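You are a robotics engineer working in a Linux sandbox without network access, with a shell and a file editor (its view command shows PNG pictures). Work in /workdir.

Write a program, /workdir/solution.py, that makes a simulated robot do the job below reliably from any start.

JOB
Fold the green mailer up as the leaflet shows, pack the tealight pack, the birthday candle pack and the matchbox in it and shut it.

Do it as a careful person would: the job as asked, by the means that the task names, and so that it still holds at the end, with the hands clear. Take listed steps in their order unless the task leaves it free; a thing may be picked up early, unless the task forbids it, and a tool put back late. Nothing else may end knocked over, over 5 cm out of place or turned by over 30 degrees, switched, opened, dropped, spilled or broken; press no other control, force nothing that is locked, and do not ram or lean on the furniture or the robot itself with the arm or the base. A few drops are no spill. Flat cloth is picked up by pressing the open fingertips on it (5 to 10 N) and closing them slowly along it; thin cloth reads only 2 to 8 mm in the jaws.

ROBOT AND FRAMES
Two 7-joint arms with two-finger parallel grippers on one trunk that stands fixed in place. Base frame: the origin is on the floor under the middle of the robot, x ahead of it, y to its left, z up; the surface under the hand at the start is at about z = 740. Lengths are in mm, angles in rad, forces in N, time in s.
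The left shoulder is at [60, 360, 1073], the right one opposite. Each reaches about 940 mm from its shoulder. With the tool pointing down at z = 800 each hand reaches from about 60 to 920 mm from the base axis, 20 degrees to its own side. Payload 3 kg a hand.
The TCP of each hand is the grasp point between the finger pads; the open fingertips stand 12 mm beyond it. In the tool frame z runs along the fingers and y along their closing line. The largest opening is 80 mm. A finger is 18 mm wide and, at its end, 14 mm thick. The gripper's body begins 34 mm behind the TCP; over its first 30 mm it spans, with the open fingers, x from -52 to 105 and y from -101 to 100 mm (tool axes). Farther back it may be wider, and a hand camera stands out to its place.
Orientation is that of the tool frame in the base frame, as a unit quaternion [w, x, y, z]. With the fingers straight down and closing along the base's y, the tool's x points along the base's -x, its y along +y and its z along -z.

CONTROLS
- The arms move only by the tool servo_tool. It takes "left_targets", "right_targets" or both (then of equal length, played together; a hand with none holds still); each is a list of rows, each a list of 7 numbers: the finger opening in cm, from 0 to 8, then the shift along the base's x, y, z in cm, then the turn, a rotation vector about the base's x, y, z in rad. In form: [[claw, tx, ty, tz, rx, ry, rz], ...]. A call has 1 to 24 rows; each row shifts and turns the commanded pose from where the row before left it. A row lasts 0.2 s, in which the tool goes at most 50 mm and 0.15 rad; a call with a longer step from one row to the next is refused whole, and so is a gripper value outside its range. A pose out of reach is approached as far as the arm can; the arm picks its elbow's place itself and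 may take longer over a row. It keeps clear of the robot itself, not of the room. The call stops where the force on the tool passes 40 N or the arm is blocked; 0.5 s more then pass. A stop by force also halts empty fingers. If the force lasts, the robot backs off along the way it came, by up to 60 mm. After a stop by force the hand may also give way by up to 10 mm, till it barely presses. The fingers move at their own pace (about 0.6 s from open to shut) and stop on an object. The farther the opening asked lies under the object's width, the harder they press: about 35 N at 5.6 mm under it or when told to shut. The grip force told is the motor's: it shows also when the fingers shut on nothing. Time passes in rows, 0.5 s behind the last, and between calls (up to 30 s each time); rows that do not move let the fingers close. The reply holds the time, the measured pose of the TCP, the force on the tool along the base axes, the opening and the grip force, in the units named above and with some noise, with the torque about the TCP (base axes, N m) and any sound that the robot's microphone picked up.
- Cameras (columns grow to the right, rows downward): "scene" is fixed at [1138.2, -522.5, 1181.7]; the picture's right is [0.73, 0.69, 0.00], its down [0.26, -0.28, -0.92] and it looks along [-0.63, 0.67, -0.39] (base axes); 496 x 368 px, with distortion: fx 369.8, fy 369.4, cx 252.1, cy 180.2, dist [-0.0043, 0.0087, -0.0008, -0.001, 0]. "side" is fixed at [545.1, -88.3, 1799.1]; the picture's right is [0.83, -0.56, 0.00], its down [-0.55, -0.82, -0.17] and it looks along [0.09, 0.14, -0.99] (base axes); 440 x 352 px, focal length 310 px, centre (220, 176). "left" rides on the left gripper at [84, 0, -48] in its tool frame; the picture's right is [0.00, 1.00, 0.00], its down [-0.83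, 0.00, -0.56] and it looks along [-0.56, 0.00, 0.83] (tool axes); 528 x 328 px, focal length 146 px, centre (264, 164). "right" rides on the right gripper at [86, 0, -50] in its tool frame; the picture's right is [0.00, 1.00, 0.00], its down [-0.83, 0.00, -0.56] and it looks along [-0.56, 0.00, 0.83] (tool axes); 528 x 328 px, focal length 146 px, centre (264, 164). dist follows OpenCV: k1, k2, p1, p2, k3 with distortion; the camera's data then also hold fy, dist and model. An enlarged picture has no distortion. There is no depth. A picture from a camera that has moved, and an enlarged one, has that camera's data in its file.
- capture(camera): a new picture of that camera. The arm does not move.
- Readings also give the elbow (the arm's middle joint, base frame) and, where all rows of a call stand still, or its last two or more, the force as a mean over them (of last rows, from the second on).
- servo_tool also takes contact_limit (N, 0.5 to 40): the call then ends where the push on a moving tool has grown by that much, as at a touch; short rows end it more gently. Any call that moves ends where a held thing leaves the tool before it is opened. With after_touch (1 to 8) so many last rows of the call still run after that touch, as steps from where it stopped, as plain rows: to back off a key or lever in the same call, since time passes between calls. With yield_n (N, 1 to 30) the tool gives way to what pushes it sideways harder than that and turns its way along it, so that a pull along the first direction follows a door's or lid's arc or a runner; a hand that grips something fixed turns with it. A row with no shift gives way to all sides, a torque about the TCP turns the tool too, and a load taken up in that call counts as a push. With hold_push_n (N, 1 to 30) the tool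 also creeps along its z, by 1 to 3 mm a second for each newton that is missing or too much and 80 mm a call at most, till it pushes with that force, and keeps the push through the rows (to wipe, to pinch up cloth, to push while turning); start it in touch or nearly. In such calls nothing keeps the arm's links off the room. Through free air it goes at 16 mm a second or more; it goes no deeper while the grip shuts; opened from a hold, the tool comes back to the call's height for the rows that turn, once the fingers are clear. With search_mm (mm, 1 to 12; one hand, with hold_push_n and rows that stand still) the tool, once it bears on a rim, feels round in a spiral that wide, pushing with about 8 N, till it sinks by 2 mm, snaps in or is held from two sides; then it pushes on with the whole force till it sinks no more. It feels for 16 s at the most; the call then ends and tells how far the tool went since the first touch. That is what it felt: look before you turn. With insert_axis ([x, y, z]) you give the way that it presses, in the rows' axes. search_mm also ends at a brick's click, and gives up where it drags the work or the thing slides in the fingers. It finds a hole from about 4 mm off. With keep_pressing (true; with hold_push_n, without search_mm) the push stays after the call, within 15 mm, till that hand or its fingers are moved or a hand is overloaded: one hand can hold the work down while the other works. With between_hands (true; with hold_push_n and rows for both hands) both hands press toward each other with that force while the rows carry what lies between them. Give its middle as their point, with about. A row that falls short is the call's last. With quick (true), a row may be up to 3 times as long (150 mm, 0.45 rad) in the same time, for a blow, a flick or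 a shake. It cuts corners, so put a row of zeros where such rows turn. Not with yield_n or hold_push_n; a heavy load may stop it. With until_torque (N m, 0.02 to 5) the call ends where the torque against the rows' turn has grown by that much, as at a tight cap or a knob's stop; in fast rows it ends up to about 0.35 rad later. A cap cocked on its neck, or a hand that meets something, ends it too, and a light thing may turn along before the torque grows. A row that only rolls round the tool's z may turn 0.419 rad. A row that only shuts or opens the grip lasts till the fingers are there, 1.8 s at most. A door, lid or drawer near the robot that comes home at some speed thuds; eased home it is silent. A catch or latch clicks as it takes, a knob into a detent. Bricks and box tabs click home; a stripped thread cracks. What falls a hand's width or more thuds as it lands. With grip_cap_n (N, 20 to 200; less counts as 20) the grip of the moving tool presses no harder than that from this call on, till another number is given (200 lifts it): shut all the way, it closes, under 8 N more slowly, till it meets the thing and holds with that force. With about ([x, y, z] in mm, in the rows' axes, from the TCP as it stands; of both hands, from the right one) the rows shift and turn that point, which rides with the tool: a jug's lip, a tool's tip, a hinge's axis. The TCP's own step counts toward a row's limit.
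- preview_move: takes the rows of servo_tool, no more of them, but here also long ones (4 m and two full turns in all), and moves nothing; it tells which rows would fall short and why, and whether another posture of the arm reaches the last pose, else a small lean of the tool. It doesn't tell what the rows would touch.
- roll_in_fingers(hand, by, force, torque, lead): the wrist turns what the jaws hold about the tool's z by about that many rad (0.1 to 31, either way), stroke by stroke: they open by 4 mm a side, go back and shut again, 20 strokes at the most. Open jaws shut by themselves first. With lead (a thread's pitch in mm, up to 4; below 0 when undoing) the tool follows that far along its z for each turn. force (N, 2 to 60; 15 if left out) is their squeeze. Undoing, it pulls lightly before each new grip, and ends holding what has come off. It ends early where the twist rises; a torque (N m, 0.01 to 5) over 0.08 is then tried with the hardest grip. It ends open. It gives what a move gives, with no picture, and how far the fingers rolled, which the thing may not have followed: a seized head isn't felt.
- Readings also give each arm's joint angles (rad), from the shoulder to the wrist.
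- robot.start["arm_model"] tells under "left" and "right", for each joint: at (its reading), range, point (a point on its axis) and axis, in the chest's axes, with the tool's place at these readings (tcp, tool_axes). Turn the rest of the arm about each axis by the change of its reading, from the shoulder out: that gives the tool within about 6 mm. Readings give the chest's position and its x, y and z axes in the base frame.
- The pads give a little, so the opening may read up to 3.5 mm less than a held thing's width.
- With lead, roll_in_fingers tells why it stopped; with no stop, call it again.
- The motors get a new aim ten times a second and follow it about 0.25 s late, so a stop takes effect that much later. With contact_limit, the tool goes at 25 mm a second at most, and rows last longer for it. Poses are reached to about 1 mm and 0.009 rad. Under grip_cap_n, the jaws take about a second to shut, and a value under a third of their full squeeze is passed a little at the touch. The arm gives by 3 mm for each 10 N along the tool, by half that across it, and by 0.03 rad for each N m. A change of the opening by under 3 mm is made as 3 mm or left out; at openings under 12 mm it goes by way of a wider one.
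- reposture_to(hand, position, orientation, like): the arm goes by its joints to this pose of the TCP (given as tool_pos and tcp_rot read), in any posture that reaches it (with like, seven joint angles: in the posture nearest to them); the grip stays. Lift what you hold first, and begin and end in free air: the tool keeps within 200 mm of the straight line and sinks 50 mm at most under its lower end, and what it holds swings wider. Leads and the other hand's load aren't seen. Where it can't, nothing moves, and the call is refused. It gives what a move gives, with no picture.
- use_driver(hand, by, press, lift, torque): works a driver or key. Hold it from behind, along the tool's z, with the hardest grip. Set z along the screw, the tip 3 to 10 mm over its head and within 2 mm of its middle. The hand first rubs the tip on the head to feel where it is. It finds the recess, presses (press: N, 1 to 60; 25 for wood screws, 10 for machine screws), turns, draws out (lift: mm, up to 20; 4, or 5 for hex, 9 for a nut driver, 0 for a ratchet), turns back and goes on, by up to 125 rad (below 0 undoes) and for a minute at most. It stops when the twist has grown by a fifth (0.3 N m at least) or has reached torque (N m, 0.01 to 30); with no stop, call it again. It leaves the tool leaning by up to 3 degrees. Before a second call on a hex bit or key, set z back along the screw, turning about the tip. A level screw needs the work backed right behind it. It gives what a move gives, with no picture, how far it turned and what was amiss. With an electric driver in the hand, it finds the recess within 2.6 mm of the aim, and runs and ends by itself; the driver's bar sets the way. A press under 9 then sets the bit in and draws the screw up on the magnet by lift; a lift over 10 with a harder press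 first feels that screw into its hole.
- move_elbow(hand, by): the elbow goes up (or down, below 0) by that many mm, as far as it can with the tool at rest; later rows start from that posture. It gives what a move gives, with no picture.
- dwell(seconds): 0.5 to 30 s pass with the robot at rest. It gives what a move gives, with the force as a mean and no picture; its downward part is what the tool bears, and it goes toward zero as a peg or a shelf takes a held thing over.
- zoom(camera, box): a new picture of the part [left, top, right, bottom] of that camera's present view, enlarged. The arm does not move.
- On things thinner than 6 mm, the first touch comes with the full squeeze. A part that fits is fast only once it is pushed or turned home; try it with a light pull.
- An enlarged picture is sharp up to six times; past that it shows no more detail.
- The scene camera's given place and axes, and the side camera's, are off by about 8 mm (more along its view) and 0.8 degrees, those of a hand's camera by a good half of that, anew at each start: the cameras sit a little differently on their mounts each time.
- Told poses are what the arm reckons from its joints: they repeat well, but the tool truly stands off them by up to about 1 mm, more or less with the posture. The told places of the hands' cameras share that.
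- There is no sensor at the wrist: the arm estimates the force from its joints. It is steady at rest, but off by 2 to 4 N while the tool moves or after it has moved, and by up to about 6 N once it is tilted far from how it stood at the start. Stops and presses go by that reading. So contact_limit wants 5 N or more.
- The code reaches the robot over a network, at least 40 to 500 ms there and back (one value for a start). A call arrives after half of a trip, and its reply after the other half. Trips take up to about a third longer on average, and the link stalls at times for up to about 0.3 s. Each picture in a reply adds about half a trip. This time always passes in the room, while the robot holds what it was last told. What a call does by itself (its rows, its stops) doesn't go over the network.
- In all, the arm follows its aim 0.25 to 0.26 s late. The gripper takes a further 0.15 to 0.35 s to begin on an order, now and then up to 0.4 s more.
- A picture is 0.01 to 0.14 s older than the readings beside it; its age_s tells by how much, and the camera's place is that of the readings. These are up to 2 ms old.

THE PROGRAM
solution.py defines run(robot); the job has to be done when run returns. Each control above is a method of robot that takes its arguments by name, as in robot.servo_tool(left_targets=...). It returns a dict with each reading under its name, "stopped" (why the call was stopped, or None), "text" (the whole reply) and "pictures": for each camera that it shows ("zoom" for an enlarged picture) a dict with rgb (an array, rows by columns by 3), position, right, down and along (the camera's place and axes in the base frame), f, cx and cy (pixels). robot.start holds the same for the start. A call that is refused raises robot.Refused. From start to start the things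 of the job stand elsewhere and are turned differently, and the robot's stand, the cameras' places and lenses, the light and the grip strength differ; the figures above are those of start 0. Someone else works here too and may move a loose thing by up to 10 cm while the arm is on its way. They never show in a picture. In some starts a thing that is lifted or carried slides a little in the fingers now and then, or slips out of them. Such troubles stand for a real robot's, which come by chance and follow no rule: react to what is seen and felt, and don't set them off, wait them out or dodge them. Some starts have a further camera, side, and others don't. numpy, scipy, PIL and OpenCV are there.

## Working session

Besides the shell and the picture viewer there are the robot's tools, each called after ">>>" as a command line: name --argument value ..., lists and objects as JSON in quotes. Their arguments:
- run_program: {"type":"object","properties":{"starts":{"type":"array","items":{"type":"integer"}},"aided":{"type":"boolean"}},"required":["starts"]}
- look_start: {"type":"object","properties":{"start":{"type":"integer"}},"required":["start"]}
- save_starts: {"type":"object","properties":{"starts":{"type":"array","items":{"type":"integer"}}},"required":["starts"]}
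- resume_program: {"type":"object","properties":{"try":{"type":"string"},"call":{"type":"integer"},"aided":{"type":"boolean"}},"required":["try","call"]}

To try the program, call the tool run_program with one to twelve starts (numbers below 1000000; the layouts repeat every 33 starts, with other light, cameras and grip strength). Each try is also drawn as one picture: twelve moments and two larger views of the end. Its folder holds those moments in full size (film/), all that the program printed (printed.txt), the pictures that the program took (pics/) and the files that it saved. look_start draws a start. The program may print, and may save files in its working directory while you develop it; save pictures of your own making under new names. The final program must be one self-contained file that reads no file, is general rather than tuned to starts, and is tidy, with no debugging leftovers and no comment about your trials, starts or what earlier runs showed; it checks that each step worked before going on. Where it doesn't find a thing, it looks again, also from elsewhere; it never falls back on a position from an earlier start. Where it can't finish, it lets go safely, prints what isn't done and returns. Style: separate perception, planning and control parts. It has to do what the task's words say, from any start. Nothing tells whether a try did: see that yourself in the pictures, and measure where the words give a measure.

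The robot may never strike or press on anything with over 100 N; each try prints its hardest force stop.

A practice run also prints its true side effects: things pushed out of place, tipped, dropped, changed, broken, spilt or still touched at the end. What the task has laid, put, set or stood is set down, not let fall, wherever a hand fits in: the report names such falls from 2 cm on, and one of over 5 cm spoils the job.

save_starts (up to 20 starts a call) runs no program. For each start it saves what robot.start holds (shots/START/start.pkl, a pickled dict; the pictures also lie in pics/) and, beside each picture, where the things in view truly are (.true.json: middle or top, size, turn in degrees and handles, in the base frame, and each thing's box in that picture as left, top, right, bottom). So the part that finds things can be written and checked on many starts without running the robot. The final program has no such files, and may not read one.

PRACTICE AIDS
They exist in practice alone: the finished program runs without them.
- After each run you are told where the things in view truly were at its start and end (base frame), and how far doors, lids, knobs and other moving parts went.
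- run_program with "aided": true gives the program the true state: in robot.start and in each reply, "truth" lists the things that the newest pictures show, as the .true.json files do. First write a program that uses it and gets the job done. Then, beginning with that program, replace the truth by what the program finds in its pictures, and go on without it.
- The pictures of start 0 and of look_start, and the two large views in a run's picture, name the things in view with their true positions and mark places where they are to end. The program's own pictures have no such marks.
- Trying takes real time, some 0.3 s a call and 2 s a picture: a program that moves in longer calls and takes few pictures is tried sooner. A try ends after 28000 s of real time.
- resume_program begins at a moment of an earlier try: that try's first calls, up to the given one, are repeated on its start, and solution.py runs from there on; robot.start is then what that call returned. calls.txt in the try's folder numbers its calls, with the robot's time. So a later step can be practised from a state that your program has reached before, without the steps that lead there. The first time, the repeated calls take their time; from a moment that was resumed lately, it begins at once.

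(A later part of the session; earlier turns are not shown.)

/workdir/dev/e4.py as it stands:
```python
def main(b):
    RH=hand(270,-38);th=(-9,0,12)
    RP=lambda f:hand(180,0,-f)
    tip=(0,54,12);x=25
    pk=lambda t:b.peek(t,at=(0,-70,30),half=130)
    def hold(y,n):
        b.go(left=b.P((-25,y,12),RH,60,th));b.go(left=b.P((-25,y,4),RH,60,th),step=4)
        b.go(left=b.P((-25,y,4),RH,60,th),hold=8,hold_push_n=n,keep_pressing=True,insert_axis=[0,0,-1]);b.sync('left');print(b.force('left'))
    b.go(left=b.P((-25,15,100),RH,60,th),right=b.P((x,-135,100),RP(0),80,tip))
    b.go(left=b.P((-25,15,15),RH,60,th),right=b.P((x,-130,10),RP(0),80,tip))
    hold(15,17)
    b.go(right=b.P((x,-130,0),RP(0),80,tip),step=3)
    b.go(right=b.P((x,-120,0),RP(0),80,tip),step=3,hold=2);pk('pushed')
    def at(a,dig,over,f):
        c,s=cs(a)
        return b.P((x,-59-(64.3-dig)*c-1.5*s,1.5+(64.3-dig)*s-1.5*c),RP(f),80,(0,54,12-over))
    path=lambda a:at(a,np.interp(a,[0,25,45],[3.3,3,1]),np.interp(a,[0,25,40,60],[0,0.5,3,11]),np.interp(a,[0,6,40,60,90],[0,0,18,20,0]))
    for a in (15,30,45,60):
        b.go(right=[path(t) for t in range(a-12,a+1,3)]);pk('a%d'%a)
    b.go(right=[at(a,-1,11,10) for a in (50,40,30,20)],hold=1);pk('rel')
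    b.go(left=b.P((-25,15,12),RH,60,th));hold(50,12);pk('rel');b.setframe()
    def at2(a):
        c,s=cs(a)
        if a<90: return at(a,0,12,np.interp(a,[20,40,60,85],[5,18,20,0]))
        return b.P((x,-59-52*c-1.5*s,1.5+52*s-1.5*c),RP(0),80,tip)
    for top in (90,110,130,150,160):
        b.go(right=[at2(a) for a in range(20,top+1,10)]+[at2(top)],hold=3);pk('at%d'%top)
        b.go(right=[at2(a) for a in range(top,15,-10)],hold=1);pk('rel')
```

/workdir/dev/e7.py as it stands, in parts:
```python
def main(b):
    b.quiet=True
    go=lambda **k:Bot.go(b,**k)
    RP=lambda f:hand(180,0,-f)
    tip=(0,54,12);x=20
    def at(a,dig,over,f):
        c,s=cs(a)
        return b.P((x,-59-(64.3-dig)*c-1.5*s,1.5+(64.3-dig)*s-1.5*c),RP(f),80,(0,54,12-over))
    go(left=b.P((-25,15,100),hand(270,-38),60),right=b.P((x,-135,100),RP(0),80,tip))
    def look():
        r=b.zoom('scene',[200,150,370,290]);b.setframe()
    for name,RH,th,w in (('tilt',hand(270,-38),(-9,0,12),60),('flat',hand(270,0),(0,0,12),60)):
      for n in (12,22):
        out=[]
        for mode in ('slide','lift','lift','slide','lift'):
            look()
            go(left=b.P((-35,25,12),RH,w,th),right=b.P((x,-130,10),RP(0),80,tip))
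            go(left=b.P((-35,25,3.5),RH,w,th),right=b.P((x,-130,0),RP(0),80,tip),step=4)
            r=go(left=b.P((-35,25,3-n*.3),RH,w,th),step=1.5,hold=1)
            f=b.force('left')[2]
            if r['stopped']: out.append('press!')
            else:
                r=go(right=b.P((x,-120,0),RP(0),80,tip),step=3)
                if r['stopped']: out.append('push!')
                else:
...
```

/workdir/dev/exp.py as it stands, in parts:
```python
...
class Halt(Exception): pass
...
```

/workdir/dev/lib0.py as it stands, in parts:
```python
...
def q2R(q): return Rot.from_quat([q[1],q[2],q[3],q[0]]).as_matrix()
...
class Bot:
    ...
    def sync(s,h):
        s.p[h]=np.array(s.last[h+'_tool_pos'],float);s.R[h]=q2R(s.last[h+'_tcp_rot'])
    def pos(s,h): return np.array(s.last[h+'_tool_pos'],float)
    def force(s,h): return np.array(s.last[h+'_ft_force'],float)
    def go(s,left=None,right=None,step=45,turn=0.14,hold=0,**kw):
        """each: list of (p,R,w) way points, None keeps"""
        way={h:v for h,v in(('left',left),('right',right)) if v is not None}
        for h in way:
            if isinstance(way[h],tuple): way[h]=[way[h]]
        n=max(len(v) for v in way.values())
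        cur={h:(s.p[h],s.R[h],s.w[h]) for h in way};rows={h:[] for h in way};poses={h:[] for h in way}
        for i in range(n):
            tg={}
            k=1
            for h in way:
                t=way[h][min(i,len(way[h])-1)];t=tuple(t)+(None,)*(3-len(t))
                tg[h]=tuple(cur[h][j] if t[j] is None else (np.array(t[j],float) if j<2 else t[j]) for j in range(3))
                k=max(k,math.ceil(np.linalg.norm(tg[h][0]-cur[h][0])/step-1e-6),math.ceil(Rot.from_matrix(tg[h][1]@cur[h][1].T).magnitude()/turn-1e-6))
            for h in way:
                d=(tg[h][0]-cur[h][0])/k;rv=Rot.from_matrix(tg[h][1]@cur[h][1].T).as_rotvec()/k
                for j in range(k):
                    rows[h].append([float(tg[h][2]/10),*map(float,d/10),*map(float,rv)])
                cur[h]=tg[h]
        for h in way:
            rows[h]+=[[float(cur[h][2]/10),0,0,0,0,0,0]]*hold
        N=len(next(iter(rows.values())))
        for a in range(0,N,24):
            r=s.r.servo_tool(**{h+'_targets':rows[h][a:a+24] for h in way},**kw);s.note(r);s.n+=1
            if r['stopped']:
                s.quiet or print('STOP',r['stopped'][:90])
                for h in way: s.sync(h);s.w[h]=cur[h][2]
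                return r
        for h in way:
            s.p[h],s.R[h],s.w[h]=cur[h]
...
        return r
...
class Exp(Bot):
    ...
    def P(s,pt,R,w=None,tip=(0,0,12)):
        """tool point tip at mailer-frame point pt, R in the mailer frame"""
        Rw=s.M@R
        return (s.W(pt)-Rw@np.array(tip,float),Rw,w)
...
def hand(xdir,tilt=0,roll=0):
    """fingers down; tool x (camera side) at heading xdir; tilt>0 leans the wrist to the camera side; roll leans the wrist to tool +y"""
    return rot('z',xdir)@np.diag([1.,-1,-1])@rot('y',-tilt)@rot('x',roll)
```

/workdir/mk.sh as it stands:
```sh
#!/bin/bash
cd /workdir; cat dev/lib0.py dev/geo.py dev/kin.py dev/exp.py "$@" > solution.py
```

```bash
cd /workdir; python3 - <<'E'
s=open('dev/lib0.py').read()
s=s.replace("""        for h in way: s.p[h],s.R[h],s.w[h]=cur[h]
""","""        for h in way:
            s.p[h],s.R[h],s.w[h]=cur[h]
            e=np.linalg.norm(s.pos(h)-s.p[h]);a=Rot.from_matrix(q2R(r[h+'_tcp_rot'])@s.R[h].T).magnitude()
            if (e>14 or a>0.1) and 'hold_push_n' not in kw:
                print('SHORT',h,e,a,r['text'].replace('\\n',' | '));raise Halt()
""")
open('dev/lib0.py','w').write(s)
s=open('dev/e7.py').read()
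s=s.replace("(('flat',hand(90,0),(0,0,12),60),('tilt',hand(270,-38),(-9,0,12),60),('tiltcam',hand(90,18),(9,0,12),60),('roll',hand(0,0,20),(0,54,12),80))","(('tilt',hand(270,-38),(-9,0,12),60),('flat',hand(270,0),(0,0,12),60))")
s=s.replace("(0,25,","(-35,25,").replace("b.P((-25,15,100),hand(270,0),60)","b.P((-25,15,100),hand(270,-38),60)")
open('dev/e7.py','w').write(s)
E
./mk.sh dev/e7.py
```

```text
(no output)
```

>>> run_program --starts '[0]' --aided true

```text
start 0: the program ran to its end; ended at 193 s after 176 calls; force stops 4, the hardest at 40 N; side effects: none; picture: runs/015_start0/film.png
truly, at the start (base frame, mm): green mailer middle [518.0, 186.0, 741.0], turned -23.0 degrees; tealight pack middle [647.0, -114.0, 749.0], turned 82.0 degrees; green mailer inside top [519.0, 190.0, 743.0], turned -23.0 degrees; birthday candle pack middle [774.0, -51.0, 748.0], turned -132.0 degrees; matchbox middle [760.0, 27.0, 748.0], turned -127.0 degrees; green mailer back wall middle [553.0, 270.0, 741.0], turned to -0.0 degrees (shut 90.0, open 0.0); green mailer left back ear middle [450.0, 312.0, 741.0], turned to 0.0 degrees (shut 90.0, open 0.0); green mailer lid middle [588.0, 353.0, 741.0], turned to -0.0 degrees (shut 90.0, open 0.0); green mailer right back ear middle [655.0, 226.0, 741.0], turned to 0.0 degrees (shut 90.0, open 0.0); green mailer left outer wall middle [406.0, 233.0, 741.0], turned to -0.0 degrees (shut 90.0, open 0.0); green mailer left lid wing middle [495.0, 393.0, 741.0], turned to 0.0 degrees (shut 90.0, open 0.0); green mailer right outer wall middle [629.0, 139.0, 741.0], turned to -0.0 degrees (shut 90.0, open 0.0); green mailer right lid wing middle [681.0, 315.0, 741.0], turned to 0.0 degrees (shut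 90.0, open 0.0); green mailer left wall top middle [373.0, 246.0, 741.0], turned to 0.0 degrees (shut 90.0, open 0.0); green mailer front wall middle [483.0, 102.0, 741.0], turned to 0.0 degrees (shut 90.0, open 0.0); green mailer right wall top middle [663.0, 125.0, 741.0], turned to 0.0 degrees (shut 90.0, open 0.0)
truly, at the end (base frame, mm): green mailer middle [544.0, 256.0, 742.0], turned -19.0 degrees; tealight pack middle [647.0, -114.0, 749.0], turned 82.0 degrees; green mailer inside top [546.0, 260.0, 743.0], turned -19.0 degrees; birthday candle pack middle [774.0, -51.0, 748.0], turned -132.0 degrees; matchbox middle [760.0, 27.0, 748.0], turned -127.0 degrees; green mailer front wall middle [515.0, 170.0, 742.0], turned to 0.6 degrees (shut 90.0, open 0.0); green mailer left front ear middle [410.0, 207.0, 742.0], turned to 0.0 degrees (shut 90.0, open 0.0); green mailer left outer wall middle [430.0, 295.0, 742.0], turned to -0.0 degrees (shut 90.0, open 0.0); green mailer left wall top middle [396.0, 307.0, 742.0], turned to 0.0 degrees (shut 90.0, open 0.0); green mailer right front ear middle [621.0, 135.0, 742.0], turned to 0.0 degrees (shut 90.0, open 0.0); green mailer back wall middle [574.0, 343.0, 742.0], turned to -0.0 degrees (shut 90.0, open 0.0); green mailer left back ear middle [468.0, 377.0, 742.0], turned to 0.0 degrees (shut 90.0, open 0.0); green mailer left inner wall middle [363.0, 318.0, 742.0], turned to 0.0 degrees (shut 90.0, open 0.0); green mailer right outer wall middle [659.0, 217.0, 742.0], turned to 0.0 degrees (shut 90.0, open 0.0); green mailer right wall top middle [693.0, 206.0, 742.0], turned to 0.0 degrees (shut 90.0, open 0.0); green mailer right back ear middle [679.0, 306.0, 742.0], turned to 0.0 degrees (shut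 90.0, open 0.0)
truly, parts that move: green mailer back wall turns from 90 (shut) to 0 (open) degrees: -0 at the start, -0 to -0 on the way, -0 at the end; green mailer left back ear turns from 90 (shut) to 0 (open) degrees: 0 at the start, 0 to 0 on the way, 0 at the end; green mailer lid turns from 90 (shut) to 0 (open) degrees: -0 at the start, -0 to -0 on the way, 0 at the end; green mailer right back ear turns from 90 (shut) to 0 (open) degrees: 0 at the start, 0 to 0 on the way, 0 at the end; green mailer left outer wall turns from 90 (shut) to 0 (open) degrees: -0 at the start, -0 to -0 on the way, -0 at the end; green mailer left lid wing turns from 90 (shut) to 0 (open) degrees: 0 at the start, 0 to 0 on the way, 0 at the end; green mailer right outer wall turns from 90 (shut) to 0 (open) degrees: -0 at the start, -0 to -0 on the way, 0 at the end; green mailer right lid wing turns from 90 (shut) to 0 (open) degrees: 0 at the start, 0 to 0 on the way, 0 at the end
tilt 12 ['slide(8,-10)', 'lift(8,-4)', 'lift(8,-4)', 'slide(7,-11)', 'lift(8,-3)'] (141, 126, (60.1, 'cam', 'palm3'))
tilt 22 ['slide(18,-11)', 'lift(16,-2)', 'lift(16,-6)', 'slide(18,-18)', 'lift(17,-4)'] (140, 126, (59.8, 'cam', 'palm3'))
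flat 12 ['slide!row 4 (left(11,0)', 'lift(-1,-0)', 'lift(1,-2)', 'slide(-0,-2)', 'lift(1,-1)'] (36, 28, (10.8, 'cam', 'palm3'))
flat 22 ['push!', 'lift(0,0)', 'lift(0,1)', 'slide(-0,-2)', 'lift(-0,1)'] (33, 24, (7.0, 'cam', 'palm3'))
```

```bash
cd /workdir; python3 - <<'E'
s=open('dev/lib0.py').read()
s=s.replace("for h in way: s.sync(h);s.w[h]=cur[h][2]\n","for h in way: s.sync(h);s.w[h]=cur[h][2]\n                if 'as much as was asked' not in r['stopped']: s.sync('left');s.sync('right')\n")
open('dev/lib0.py','w').write(s)
s=open('dev/e4.py').read()
s=s.replace("""        b.go(left=b.P((-25,y,12),RH,60,th));b.go(left=b.P((-25,y,4),RH,60,th),step=4)
        b.go(left=b.P((-25,y,4),RH,60,th),hold=8,hold_push_n=n,keep_pressing=True,insert_axis=[0,0,-1]);b.sync('left');print(b.force('left'))
""","""        b.go(left=b.P((-35,y,12),RH,60,th));b.go(left=b.P((-35,y,4),RH,60,th),step=4)
        b.go(left=b.P((-35,y,2.2-n*.34),RH,60,th),step=1.5);print(b.force('left'))
""").replace("hold(15,17)","hold(5,13)").replace("(-25,15,","(-35,5,").replace("hold(50,12)","hold(52,9)")
open('dev/e4.py','w').write(s)
E
./mk.sh dev/e4.py
```

```text
(no output)
```

>>> run_program --starts '[0]' --aided true

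```text
start 0: the program ran to its end; ended at 20 s after 19 calls; force stops 1, the hardest at 40 N; side effects: parcel is still touched; picture: runs/016_start0/film.png
truly, at the start (base frame, mm): green mailer middle [518.0, 186.0, 741.0], turned -23.0 degrees; tealight pack middle [647.0, -114.0, 749.0], turned 82.0 degrees; green mailer inside top [519.0, 190.0, 743.0], turned -23.0 degrees; birthday candle pack middle [774.0, -51.0, 748.0], turned -132.0 degrees; matchbox middle [760.0, 27.0, 748.0], turned -127.0 degrees; green mailer back wall middle [553.0, 270.0, 741.0], turned to -0.0 degrees (shut 90.0, open 0.0); green mailer left back ear middle [450.0, 312.0, 741.0], turned to 0.0 degrees (shut 90.0, open 0.0); green mailer lid middle [588.0, 353.0, 741.0], turned to -0.0 degrees (shut 90.0, open 0.0); green mailer right back ear middle [655.0, 226.0, 741.0], turned to 0.0 degrees (shut 90.0, open 0.0); green mailer left outer wall middle [406.0, 233.0, 741.0], turned to -0.0 degrees (shut 90.0, open 0.0); green mailer left lid wing middle [495.0, 393.0, 741.0], turned to 0.0 degrees (shut 90.0, open 0.0); green mailer right outer wall middle [629.0, 139.0, 741.0], turned to -0.0 degrees (shut 90.0, open 0.0); green mailer right lid wing middle [681.0, 315.0, 741.0], turned to 0.0 degrees (shut 90.0, open 0.0); green mailer left wall top middle [373.0, 246.0, 741.0], turned to 0.0 degrees (shut 90.0, open 0.0); green mailer front wall middle [483.0, 102.0, 741.0], turned to 0.0 degrees (shut 90.0, open 0.0); green mailer right wall top middle [663.0, 125.0, 741.0], turned to 0.0 degrees (shut 90.0, open 0.0)
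truly, at the end (base frame, mm): green mailer middle [519.0, 188.0, 741.0], turned -22.0 degrees; tealight pack middle [647.0, -114.0, 749.0], turned 82.0 degrees; green mailer inside top [521.0, 191.0, 743.0], turned -22.0 degrees; birthday candle pack middle [774.0, -51.0, 748.0], turned -132.0 degrees; matchbox middle [760.0, 27.0, 748.0], turned -127.0 degrees; green mailer left outer wall middle [407.0, 234.0, 742.0], turned to 0.0 degrees (shut 90.0, open 0.0); green mailer front wall middle [484.0, 103.0, 742.0], turned to 0.1 degrees (shut 90.0, open 0.0); green mailer back wall middle [554.0, 272.0, 741.0], turned to -0.0 degrees (shut 90.0, open 0.0); green mailer left back ear middle [451.0, 313.0, 742.0], turned to 0.0 degrees (shut 90.0, open 0.0); green mailer left wall top middle [374.0, 247.0, 742.0], turned to -0.0 degrees (shut 90.0, open 0.0); green mailer left front ear middle [382.0, 147.0, 742.0], turned to -0.0 degrees (shut 90.0, open 0.0); green mailer right front ear middle [587.0, 62.0, 742.0], turned to -0.0 degrees (shut 90.0, open 0.0); green mailer right outer wall middle [631.0, 141.0, 742.0], turned to 0.0 degrees (shut 90.0, open 0.0); green mailer left inner wall middle [341.0, 261.0, 742.0], turned to -0.0 degrees (shut 90.0, open 0.0); green mailer right back ear middle [656.0, 228.0, 742.0], turned to 0.0 degrees (shut 90.0, open 0.0); green mailer lid middle [588.0, 355.0, 742.0], turned to 0.0 degrees (shut 90.0, open 0.0)
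truly, parts that move: green mailer back wall turns from 90 (shut) to 0 (open) degrees: -0 at the start, -0 to -0 on the way, -0 at the end; green mailer left back ear turns from 90 (shut) to 0 (open) degrees: 0 at the start, 0 to 0 on the way, 0 at the end; green mailer lid turns from 90 (shut) to 0 (open) degrees: -0 at the start, -0 to -0 on the way, 0 at the end; green mailer right back ear turns from 90 (shut) to 0 (open) degrees: 0 at the start, 0 to 0 on the way, 0 at the end; green mailer left outer wall turns from 90 (shut) to 0 (open) degrees: -0 at the start, -0 to -0 on the way, 0 at the end; green mailer left lid wing turns from 90 (shut) to 0 (open) degrees: 0 at the start, 0 to 0 on the way, 0 at the end; green mailer right outer wall turns from 90 (shut) to 0 (open) degrees: -0 at the start, -0 to -0 on the way, 0 at the end; green mailer right lid wing turns from 90 (shut) to 0 (open) degrees: 0 at the start, 0 to 0 on the way, 0 at the end
[-4.4  0.7 13.9]
pushed cl(110, 97, (30.9, 'cam', 'palm3')) |  | box (array([0., 0., 1.]), -23.0, 0) | FL [-3.6 -0.7 13.4] FR [-0.  -7.9  5.5]
a15 cl(127, 106, (36.5, 'cam', 'palm3')) | F=11 | box (array([0.5, 1.3, 1. ]), -22.0, 0) | FL [-2.8  0.8 13.6] FR [ 2.1 -3.7 -1.7]
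a30 cl(147, 102, (39.1, 'cam', 'palm2')) |  | box (array([0.1, 2.2, 1. ]), -22.0, 0) | FL [-3.   1.8 13. ] FR [ 1.   0.3 -0.6]
a45 cl(154, 101, (39.0, 'cam', 'palm2')) |  | box (array([0.1, 2.2, 1. ]), -22.0, 0) | FL [-3.4  2.  13.6] FR [ 0.6 -1.4 -0.7]
a60 cl(142, 88, (27.5, 'cam', 'palm2')) |  | box (array([0.1, 2.2, 1. ]), -22.0, 0) | FL [-2.9  1.6 13.2] FR [2.2 0.3 1.6]
STOP stopped in row 6 (right hand): the force on the tool passed its limit at 40 N (the reading
(142, 106, (39.8, 'cam', 'palm2')) [0.06, 0.51, 0.13, 2.32, 0.96, 0.74, 0.49] [0.52, 0.59, 0.18, 2.24, -0.1, 0.17, 1.17]
stopped cl(142, 106, (39.8, 'cam', 'palm2')) |  | box (array([0.1, 2.2, 1. ]), -22.0, 0) | FL [ 0.1 -0.2 -0.9] FR [2.4 0.7 0.2]
```

```bash
cd /workdir; ls; ls dev; cat mk.sh last.sh; cat dev/lib0.py
```

```text
dev
last.sh
mk.sh
mont.py
pics
runs
shots
solution.py
start0
chk.py
e1.py
e2.py
e3.py
e4.py
e5.py
e6.py
e7.py
exp.py
geo.py
kin.py
lib0.py
util.py
#!/bin/bash
cd /workdir; cat dev/lib0.py dev/geo.py dev/kin.py dev/exp.py "$@" > solution.py
#!/bin/bash
# usage: last.sh cols width [n pics]
d=$(ls -d runs/* | tail -1); echo $d
python3 mont.py /tmp/m.png ${1:-3} ${2:-450} $(ls $d/pics/*.png | grep -v /000_ | tail -${3:-12})
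import numpy as np, cv2, math
from scipy.spatial.transform import Rotation as Rot, Slerp
np.set_printoptions(precision=1,suppress=True,linewidth=200)
def q2R(q): return Rot.from_quat([q[1],q[2],q[3],q[0]]).as_matrix()
def R2q(R):
    q=Rot.from_matrix(R).as_quat(); return [float(q[3]),float(q[0]),float(q[1]),float(q[2])]
def rot(axis,deg):
    a=np.array({'x':[1,0,0],'y':[0,1,0],'z':[0,0,1]}[axis] if isinstance(axis,str) else axis,float)
    return Rot.from_rotvec(a/np.linalg.norm(a)*math.radians(deg)).as_matrix()
DOWN=np.diag([-1.,1,-1])
def frame(z,y=None,x=None):
    z=np.array(z,float);z/=np.linalg.norm(z)
    if y is not None:
        y=np.array(y,float);y-=z*(y@z);y/=np.linalg.norm(y);return np.c_[np.cross(y,z),y,z]
    x=np.array(x,float);x-=z*(x@z);x/=np.linalg.norm(x);return np.c_[x,np.cross(z,x),z]
class Bot:
    def __init__(s,robot):
        s.r=robot;s.last=robot.start;s.p={};s.R={};s.w={};s.truth={};s.n=0;s.quiet=False
        for h in('left','right'): s.sync(h);s.w[h]=s.last[h+'_width']
        s.note(robot.start)
    def note(s,r):
        if 'left_tool_pos' in r: s.last=r
        for t in r.get('truth',[]) or []: s.truth[t['name'].replace('green mailer ','')]=t
    def sync(s,h):
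        s.p[h]=np.array(s.last[h+'_tool_pos'],float);s.R[h]=q2R(s.last[h+'_tcp_rot'])
    def pos(s,h): return np.array(s.last[h+'_tool_pos'],float)
    def force(s,h): return np.array(s.last[h+'_ft_force'],float)
    def go(s,left=None,right=None,step=45,turn=0.14,hold=0,**kw):
        """each: list of (p,R,w) way points, None keeps"""
        way={h:v for h,v in(('left',left),('right',right)) if v is not None}
        for h in way:
            if isinstance(way[h],tuple): way[h]=[way[h]]
        n=max(len(v) for v in way.values())
        cur={h:(s.p[h],s.R[h],s.w[h]) for h in way};rows={h:[] for h in way};poses={h:[] for h in way}
        for i in range(n):
            tg={}
            k=1
            for h in way:
                t=way[h][min(i,len(way[h])-1)];t=tuple(t)+(None,)*(3-len(t))
                tg[h]=tuple(cur[h][j] if t[j] is None else (np.array(t[j],float) if j<2 else t[j]) for j in range(3))
                k=max(k,math.ceil(np.linalg.norm(tg[h][0]-cur[h][0])/step-1e-6),math.ceil(Rot.from_matrix(tg[h][1]@cur[h][1].T).magnitude()/turn-1e-6))
            for h in way:
                d=(tg[h][0]-cur[h][0])/k;rv=Rot.from_matrix(tg[h][1]@cur[h][1].T).as_rotvec()/k
                for j in range(k):
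                    rows[h].append([float(tg[h][2]/10),*map(float,d/10),*map(float,rv)])
                cur[h]=tg[h]
        for h in way:
            rows[h]+=[[float(cur[h][2]/10),0,0,0,0,0,0]]*hold
        N=len(next(iter(rows.values())))
        for a in range(0,N,24):
            r=s.r.servo_tool(**{h+'_targets':rows[h][a:a+24] for h in way},**kw);s.note(r);s.n+=1
            if r['stopped']:
                s.quiet or print('STOP',r['stopped'][:90])
                for h in way: s.sync(h);s.w[h]=cur[h][2]
                if 'as much as was asked' not in r['stopped']: s.sync('left');s.sync('right')
                return r
        for h in way:
            s.p[h],s.R[h],s.w[h]=cur[h]
            e=np.linalg.norm(s.pos(h)-s.p[h]);a=Rot.from_matrix(q2R(r[h+'_tcp_rot'])@s.R[h].T).magnitude()
            if (e>14 or a>0.1) and 'hold_push_n' not in kw:
                print('SHORT',h,e,a,r['text'].replace('\n',' | '));raise Halt()
        return r
    def repost(s,h,p,R,like=None):
        kw={'like':list(map(float,like))} if like is not None else {}
        r=s.r.reposture_to(hand=h,position=list(map(float,p)),orientation=R2q(R),**kw);s.note(r);s.sync(h);return r
    def st(s,tag=''):
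        L=s.last
        print(tag,'t=%.1f'%L['time_s'],*['%s p%s err%s F%s w%.1f'%(h[0],s.pos(h),s.pos(h)-s.p[h],s.force(h),L[h+'_width']) for h in('left','right')])
    def zoom(s,cam,box):
        r=s.r.zoom(camera=cam,box=[int(v) for v in box]);s.note(r);return r
    def cap(s,cam):
        r=s.r.capture(camera=cam);s.note(r);return r
def project(pic,P):
    d=np.array(P,float)-np.array(pic['position'])
    z=d@np.array(pic['along'])
    return np.stack([pic['cx']+pic['f']*(d@np.array(pic['right']))/z,pic['cy']+pic['f']*(d@np.array(pic['down']))/z],-1)
SHORT={'back wall':'B','front wall':'F','left back ear':'lbe','right back ear':'rbe','left front ear':'lfe','right front ear':'rfe','left outer wall':'lo','right outer wall':'ro','left wall top':'lt','right wall top':'rt','left inner wall':'li','right inner wall':'ri','lid':'lid','left lid wing':'lw','right lid wing':'rw','tuck flap':'tf'}
class Exp(Bot):
    def __init__(s,robot):
        super().__init__(robot)
        if 'green mailer' not in s.truth: s.cap('side')
        s.setframe()
    def setframe(s):
        m=s.truth['green mailer'];s.M=rot('z',m['yaw']);s.c=np.array(m['centre'][:2]+[740.])
    def W(s,p): return s.c+s.M@np.array(p,float)
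    def L(s,p): return s.M.T@(np.array(p,float)-s.c)
    def P(s,pt,R,w=None,tip=(0,0,12)):
        """tool point tip at mailer-frame point pt, R in the mailer frame"""
        Rw=s.M@R
        return (s.W(pt)-Rw@np.array(tip,float),Rw,w)
    def peek(s,tag='',cam='scene',at=(0,0,30),half=170):
        pic=s.r.start['pictures'].get(cam)
        if not hasattr(s,'cams'): s.cams={}
        if cam not in s.cams: s.cams[cam]=pic if pic is not None else s.cap(cam)['pictures'][cam]
        pic=s.cams[cam]
        u=project(pic,s.W(at));k=half*pic['f']/((s.W(at)-pic['position'])@pic['along']);H,W_=pic['rgb'].shape[:2]
        r=s.zoom(cam,[max(0,u[0]-k),max(0,u[1]-k*.74),min(W_,u[0]+k),min(H,u[1]+k*.74)])
        s.ang(tag,r)
    def ang(s,tag,r):
        T={t['name'].replace('green mailer ',''):t for t in r.get('truth',[])}
        m=T.get('green mailer')
        print(tag,'|',' '.join('%s=%.0f'%(SHORT[n],T[n]['now']) for n in SHORT if n in T and abs(T[n]['now'])>0.5),'| box',(s.L(m['centre']),m['yaw'],m['tilt']) if m else None,'| FL',s.M.T@s.force('left'),'FR',s.M.T@s.force('right'))
def hand(xdir,tilt=0,roll=0):
    """fingers down; tool x (camera side) at heading xdir; tilt>0 leans the wrist to the camera side; roll leans the wrist to tool +y"""
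    return rot('z',xdir)@np.diag([1.,-1,-1])@rot('y',-tilt)@rot('x',roll)
```

```bash
cd /workdir; cat dev/geo.py dev/kin.py dev/exp.py dev/e4.py dev/chk.py
```

```text
# ---- geometry: hands, arms, blank
def T4(R=np.eye(3),p=(0,0,0)):
    T=np.eye(4);T[:3,:3]=R;T[:3,3]=p;return T
def box(x0,x1,y0,y1,z0,z1,R=np.eye(3)):
    return (R@np.array([(x0+x1)/2,(y0+y1)/2,(z0+z1)/2]),R,np.abs([x1-x0,y1-y0,z1-z0])/2)
def hand_boxes(w):
    h=w/2
    B={'tip+':box(-9,9,h,h+14,-6,12),'tip-':box(-9,9,-h-14,-h,-6,12),
       'fin+':box(-10,10,h+6,h+22,-20,-6),'fin-':box(-10,10,-h-22,-h-6,-20,-6),
       'root+':box(-10,10,h+12,h+26,-34,-20),'root-':box(-10,10,-h-26,-h-12,-34,-20),
       'palm':box(-22,22,-100,100,-55,-34),'palm2':box(-27,27,-103,103,-78,-55),'palm3':box(-32,32,-103,103,-100,-78),
       'blk':box(-52,-22,-16,16,-82,-35),'plug':box(-12,12,40,104,-126,-100),
       'stalk':box(30,80,-5,5,-100,-62),
       'wrist':box(-42,42,-42,42,-260,-100),'wrist2':box(-42,42,-42,42,-260,-100,rot('z',45)),
       'nose':box(40,90,-30,30,-140,-105,rot('z',225))}
    B['cam']=(np.array([93.5,0,-61.5]),rot('y',-34),np.array([15.,15,15]))
    return B
def place(B,R,p): return {k:(R@c+p,R@A,h) for k,(c,A,h) in B.items()}
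def box_pts(b,step=8):
    c,A,h=b;g=[np.linspace(-v,v,max(2,int(2*v/step)+2)) for v in h]
    P=np.stack(np.meshgrid(*g,indexing='ij'),-1).reshape(-1,3)
    P=P[(np.abs(P)>h-1e-6).sum(1)>=2]
    return P@A.T+c
def sd(b,P):
    c,A,h=b;q=np.abs((P-c)@A)-h
def clear(A,B,skip=()):
    best=(1e9,None,None)
    for ka,a in A.items():
        pa=None
        for kb,b in B.items():
            if ka in skip or kb in skip: continue
            if np.linalg.norm(a[0]-b[0])-np.linalg.norm(a[2])-np.linalg.norm(b[2])>best[0]: continue
            if pa is None: pa=box_pts(a)
            d=min(sd(b,pa).min(),sd(a,box_pts(b)).min())
            if d<best[0]: best=(round(float(d),1),ka,kb)
    return best
def lowest(A,skip=('tip+','tip-')):
    return min((round(float(c[2]-np.abs(R[2])@h),1),k) for k,(c,R,h) in A.items() if k not in skip)
# panel: parent, pivot, axis, rectangle in the flat blank
PAN={'base':(None,None,None,(-88,88,-59,59)),
 'F':('base',(0,-59),(-1,0),(-85,85,-123,-59)),'B':('base',(0,59),(1,0),(-85,85,59,124)),
 'lid':('B',(0,124),(1,0),(-77,77,124,238.6)),'tf':('lid',(0,238.6),(1,0),(-72,72,238.6,297))}
for n,g in(('l',-1),('r',1)):
    PAN[n+'fe']=('F',(85*g,0),(0,-g),(85*g,139*g,-121,-61.5))
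    PAN[n+'be']=('B',(85*g,0),(0,-g),(85*g,139*g,61.5,121))
    PAN[n+'o']=('base',(88.3*g,0),(0,-g),(88.3*g,153.2*g,-60.5,60.5))
    PAN[n+'t']=(n+'o',(153.2*g,0),(0,-g),(153.2*g,160*g,-56,56))
    PAN[n+'i']=(n+'t',(160*g,0),(0,-g),(160*g,222*g,-54,54))
    PAN[n+'w']=('lid',(77*g,0),(0,-g),(77*g,128*g,140,225))
def panel_T(ang):
    T={}
    for k,(par,pv,ax,_) in PAN.items():
        if par is None: T[k]=np.eye(4);continue
        R=rot([*ax,0],ang.get(k,0)+1e-9);p=np.array([*pv,1.5]);T[k]=T[par]@T4(R,p-R@p)
    return T
def panel_boxes(ang):
    out={}
    for k,T in panel_T(ang).items():
        c,A,h=box(*PAN[k][3],0,3);out[k]=(T[:3,:3]@c+T[:3,3],T[:3,:3],h)
    return out
def draw(groups,az,el,at=(0,0,60),scale=1.1,size=(520,440)):
    V=(rot('z',az)@rot('x',90-el)).T
    im=np.full((size[1],size[0],3),245,np.uint8);faces=[]
    for B,col in groups:
        for c,A,h in B.values():
            for i in range(3):
                j,k=(i+1)%3,(i+2)%3
                for sg in(-1,1):
                    n=V@(A[:,i]*sg)
                    if n[2]<=0: continue
                    nj,nk=max(1,int(h[j]/12)),max(1,int(h[k]/12))
                    for u in range(nj):
                        for v in range(nk):
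                            q=np.array([c+A[:,i]*sg*h[i]+A[:,j]*h[j]*(2*(u+a)/nj-1)+A[:,k]*h[k]*(2*(v+b)/nk-1) for a,b in((0,0),(0,1),(1,1),(1,0))])
                            q=(q-at)@V.T;faces.append((q[:,2].mean(),q[:,:2],np.array(col)*(0.45+0.55*abs(n@[.3,.5,.81]))))
    for _,q,col in sorted(faces,key=lambda f:f[0]):
        cv2.fillConvexPoly(im,np.int32(np.c_[size[0]/2+q[:,0]*scale,size[1]*.62-q[:,1]*scale]*8),tuple(map(float,col)),cv2.LINE_8,3)
    return im
class Kin:
    """forward and inverse kinematics of one arm, and spheres round its links"""
    def __init__(s,start,h):
        m=start['arm_model'][h];C=np.array(start['chest axes'],float).T;o=np.array(start['chest position'],float)
        s.h=h;s.q0=np.array(m['at']);s.lim=np.array(m['range'])
        s.pt=np.array(m['point'])@C.T+o;s.ax=np.array(m['axis'])@C.T;s.ax/=np.linalg.norm(s.ax,axis=1)[:,None]
        s.tool=T4(Rot.from_matrix(C@np.array(m['tool_axes']).T).as_matrix(),C@np.array(m['tcp'])+o)
        s.K=np.array([np.cross(np.eye(3),a) for a in s.ax]);s.K2=s.K@s.K
        u=lambda v:v/np.linalg.norm(v)
        w=s.pt[5];f=s.ax[4]*np.sign(s.ax[4]@(w-s.pt[3]));side=s.ax[5]*(1 if h=='right' else -1)
        z=s.tool[:3,2];flange=s.tool[:3,3]-207*z
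        S=[]
        for t in(0,100,200,280): S.append((2,s.pt[1]+u(s.pt[2]-s.pt[1])*t,70))
        e=s.ax[3]*(1 if h=='right' else -1)
        for t in(-55,0,55): S.append((3,s.pt[3]+e*t,66))
        for t in(330,280,230): S.append((4,w-f*t,60))
        for t,y,r in((180,25,58),(135,58,50),(90,85,42),(55,92,40),(0,55,56)): S.append((4,w-f*t+side*y,r))
        g=np.cross(f,side)
        for a in(f,-f,g,-g): S.append((4,w+a*20+side*100,35))
        for t,y in((0,5),(0,-35),(44,-25)): S.append((5,w+u(flange-w)*t+side*y,56))
        for t in(-38,0,35): S.append((5,flange+z*t,50))
        s.link=np.array([k for k,_,_ in S]);s.cen=np.array([c for _,c,_ in S]);s.rad=np.array([r for _,_,r in S],float)
    def chain(s,q):
        d=np.asarray(q)-s.q0;R=np.eye(3)+np.sin(d)[:,None,None]*s.K+(1-np.cos(d))[:,None,None]*s.K2
        T=np.eye(4);out=[]
        for i in range(7):
            T=T@T4(R[i],s.pt[i]-R[i]@s.pt[i]);out.append(T)
        return np.array(out)
    def spheres(s,q):
        T=s.chain(q)[s.link];return np.einsum('nij,nj->ni',T[:,:3,:3],s.cen)+T[:,:3,3],s.rad
    def jac(s,q):
        T=s.chain(q);E=T[-1]@s.tool
        a=np.einsum('nij,nj->ni',T[:,:3,:3],s.ax);p=np.einsum('nij,nj->ni',T[:,:3,:3],s.pt)+T[:,:3,3]
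        return E,np.vstack([np.cross(a,E[:3,3]-p).T/300,a.T])
    def ik(s,p,R,q):
        q=np.array(q,float)
        for _ in range(60):
            E,J=s.jac(q);e=np.r_[(p-E[:3,3])/300,Rot.from_matrix(R@E[:3,:3].T).as_rotvec()];n=np.linalg.norm(e)
            if n<2e-3: return q,True
            q=np.clip(q+J.T@np.linalg.solve(J@J.T+1e-3*np.eye(6),e*min(1,0.25/n)),s.lim[:,0],s.lim[:,1])
        return q,False
def hand_boxes_h(h,w):
    B=hand_boxes(w)
    if h=='left':
        S=np.diag([1.,-1,1]);B={k:((S@c,S@A@S,hh) if k in('nose','plug') else (c,A,hh)) for k,(c,A,hh) in B.items()}
    return B
def pair_clear(kin,q,w):
    S={h:kin[h].spheres(q[h]) for h in q};H={}
    for h in q:
        E=kin[h].jac(q[h])[0];H[h]=place(hand_boxes_h(h,w[h]),E[:3,:3],E[:3,3])
    (a,ra),(b,rb)=S['left'],S['right']
    d=(np.linalg.norm(a[:,None]-b[None],axis=2)-ra[:,None]-rb[None]).min()
    d2=min((sd(bx,S[o][0])-S[o][1]).min() for h,o in(('left','right'),('right','left')) for bx in H[h].values())
    return round(float(d)),round(float(d2)),clear(H['left'],H['right'])
class X(Exp):
    def __init__(s,robot):
        super().__init__(robot);s.kin={h:Kin(robot.start,h) for h in('left','right')}
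    def q(s,h): return np.array(s.last[h+'_joint angles'])
    def cl(s): return pair_clear(s.kin,{h:s.q(h) for h in s.kin},{h:s.last[h+'_width'] for h in s.kin})
    def go(s,*a,**k):
        r=super().go(*a,**k)
        if r['stopped'] and 'contact_limit' not in k:
            print(s.cl(),s.q('left').round(2).tolist(),s.q('right').round(2).tolist());s.peek('stopped');s.cap('scene');raise Halt()
        return r
    def ang(s,tag,r):
        super().ang(tag+' cl%s'%(s.cl(),),r)
class Halt(Exception): pass
cs=lambda t:(math.cos(math.radians(t)),math.sin(math.radians(t)))
def run(robot):
    try: main(X(robot))
    except Halt: pass
def main(b):
    RH=hand(270,-38);th=(-9,0,12)
    RP=lambda f:hand(180,0,-f)
    tip=(0,54,12);x=25
    pk=lambda t:b.peek(t,at=(0,-70,30),half=130)
    def hold(y,n):
        b.go(left=b.P((-35,y,12),RH,60,th));b.go(left=b.P((-35,y,4),RH,60,th),step=4)
        b.go(left=b.P((-35,y,2.2-n*.34),RH,60,th),step=1.5);print(b.force('left'))
    b.go(left=b.P((-35,5,100),RH,60,th),right=b.P((x,-135,100),RP(0),80,tip))
    b.go(left=b.P((-35,5,15),RH,60,th),right=b.P((x,-130,10),RP(0),80,tip))
    hold(5,13)
    b.go(right=b.P((x,-130,0),RP(0),80,tip),step=3)
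    b.go(right=b.P((x,-120,0),RP(0),80,tip),step=3,hold=2);pk('pushed')
    def at(a,dig,over,f):
        c,s=cs(a)
        return b.P((x,-59-(64.3-dig)*c-1.5*s,1.5+(64.3-dig)*s-1.5*c),RP(f),80,(0,54,12-over))
    path=lambda a:at(a,np.interp(a,[0,25,45],[3.3,3,1]),np.interp(a,[0,25,40,60],[0,0.5,3,11]),np.interp(a,[0,6,40,60,90],[0,0,18,20,0]))
    for a in (15,30,45,60):
        b.go(right=[path(t) for t in range(a-12,a+1,3)]);pk('a%d'%a)
    b.go(right=[at(a,-1,11,10) for a in (50,40,30,20)],hold=1);pk('rel')
    b.go(left=b.P((-35,5,12),RH,60,th));hold(52,9);pk('rel');b.setframe()
    def at2(a):
        c,s=cs(a)
        if a<90: return at(a,0,12,np.interp(a,[20,40,60,85],[5,18,20,0]))
        return b.P((x,-59-52*c-1.5*s,1.5+52*s-1.5*c),RP(0),80,tip)
    for top in (90,110,130,150,160):
        b.go(right=[at2(a) for a in range(20,top+1,10)]+[at2(top)],hold=3);pk('at%d'%top)
        b.go(right=[at2(a) for a in range(top,15,-10)],hold=1);pk('rel')
exec(open('/workdir/dev/lib0.py').read());exec(open('/workdir/dev/geo.py').read())
def HB(pt,R,w,tip=(0,0,12)): return place(hand_boxes(w),R,np.array(pt,float)-R@np.array(tip,float))
exec(open('/workdir/dev/kin.py').read())
exec(open('/workdir/dev/exp.py').read())
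import pickle
def start(s): return pickle.load(open(f'/workdir/shots/{s}/start.pkl','rb'))
```

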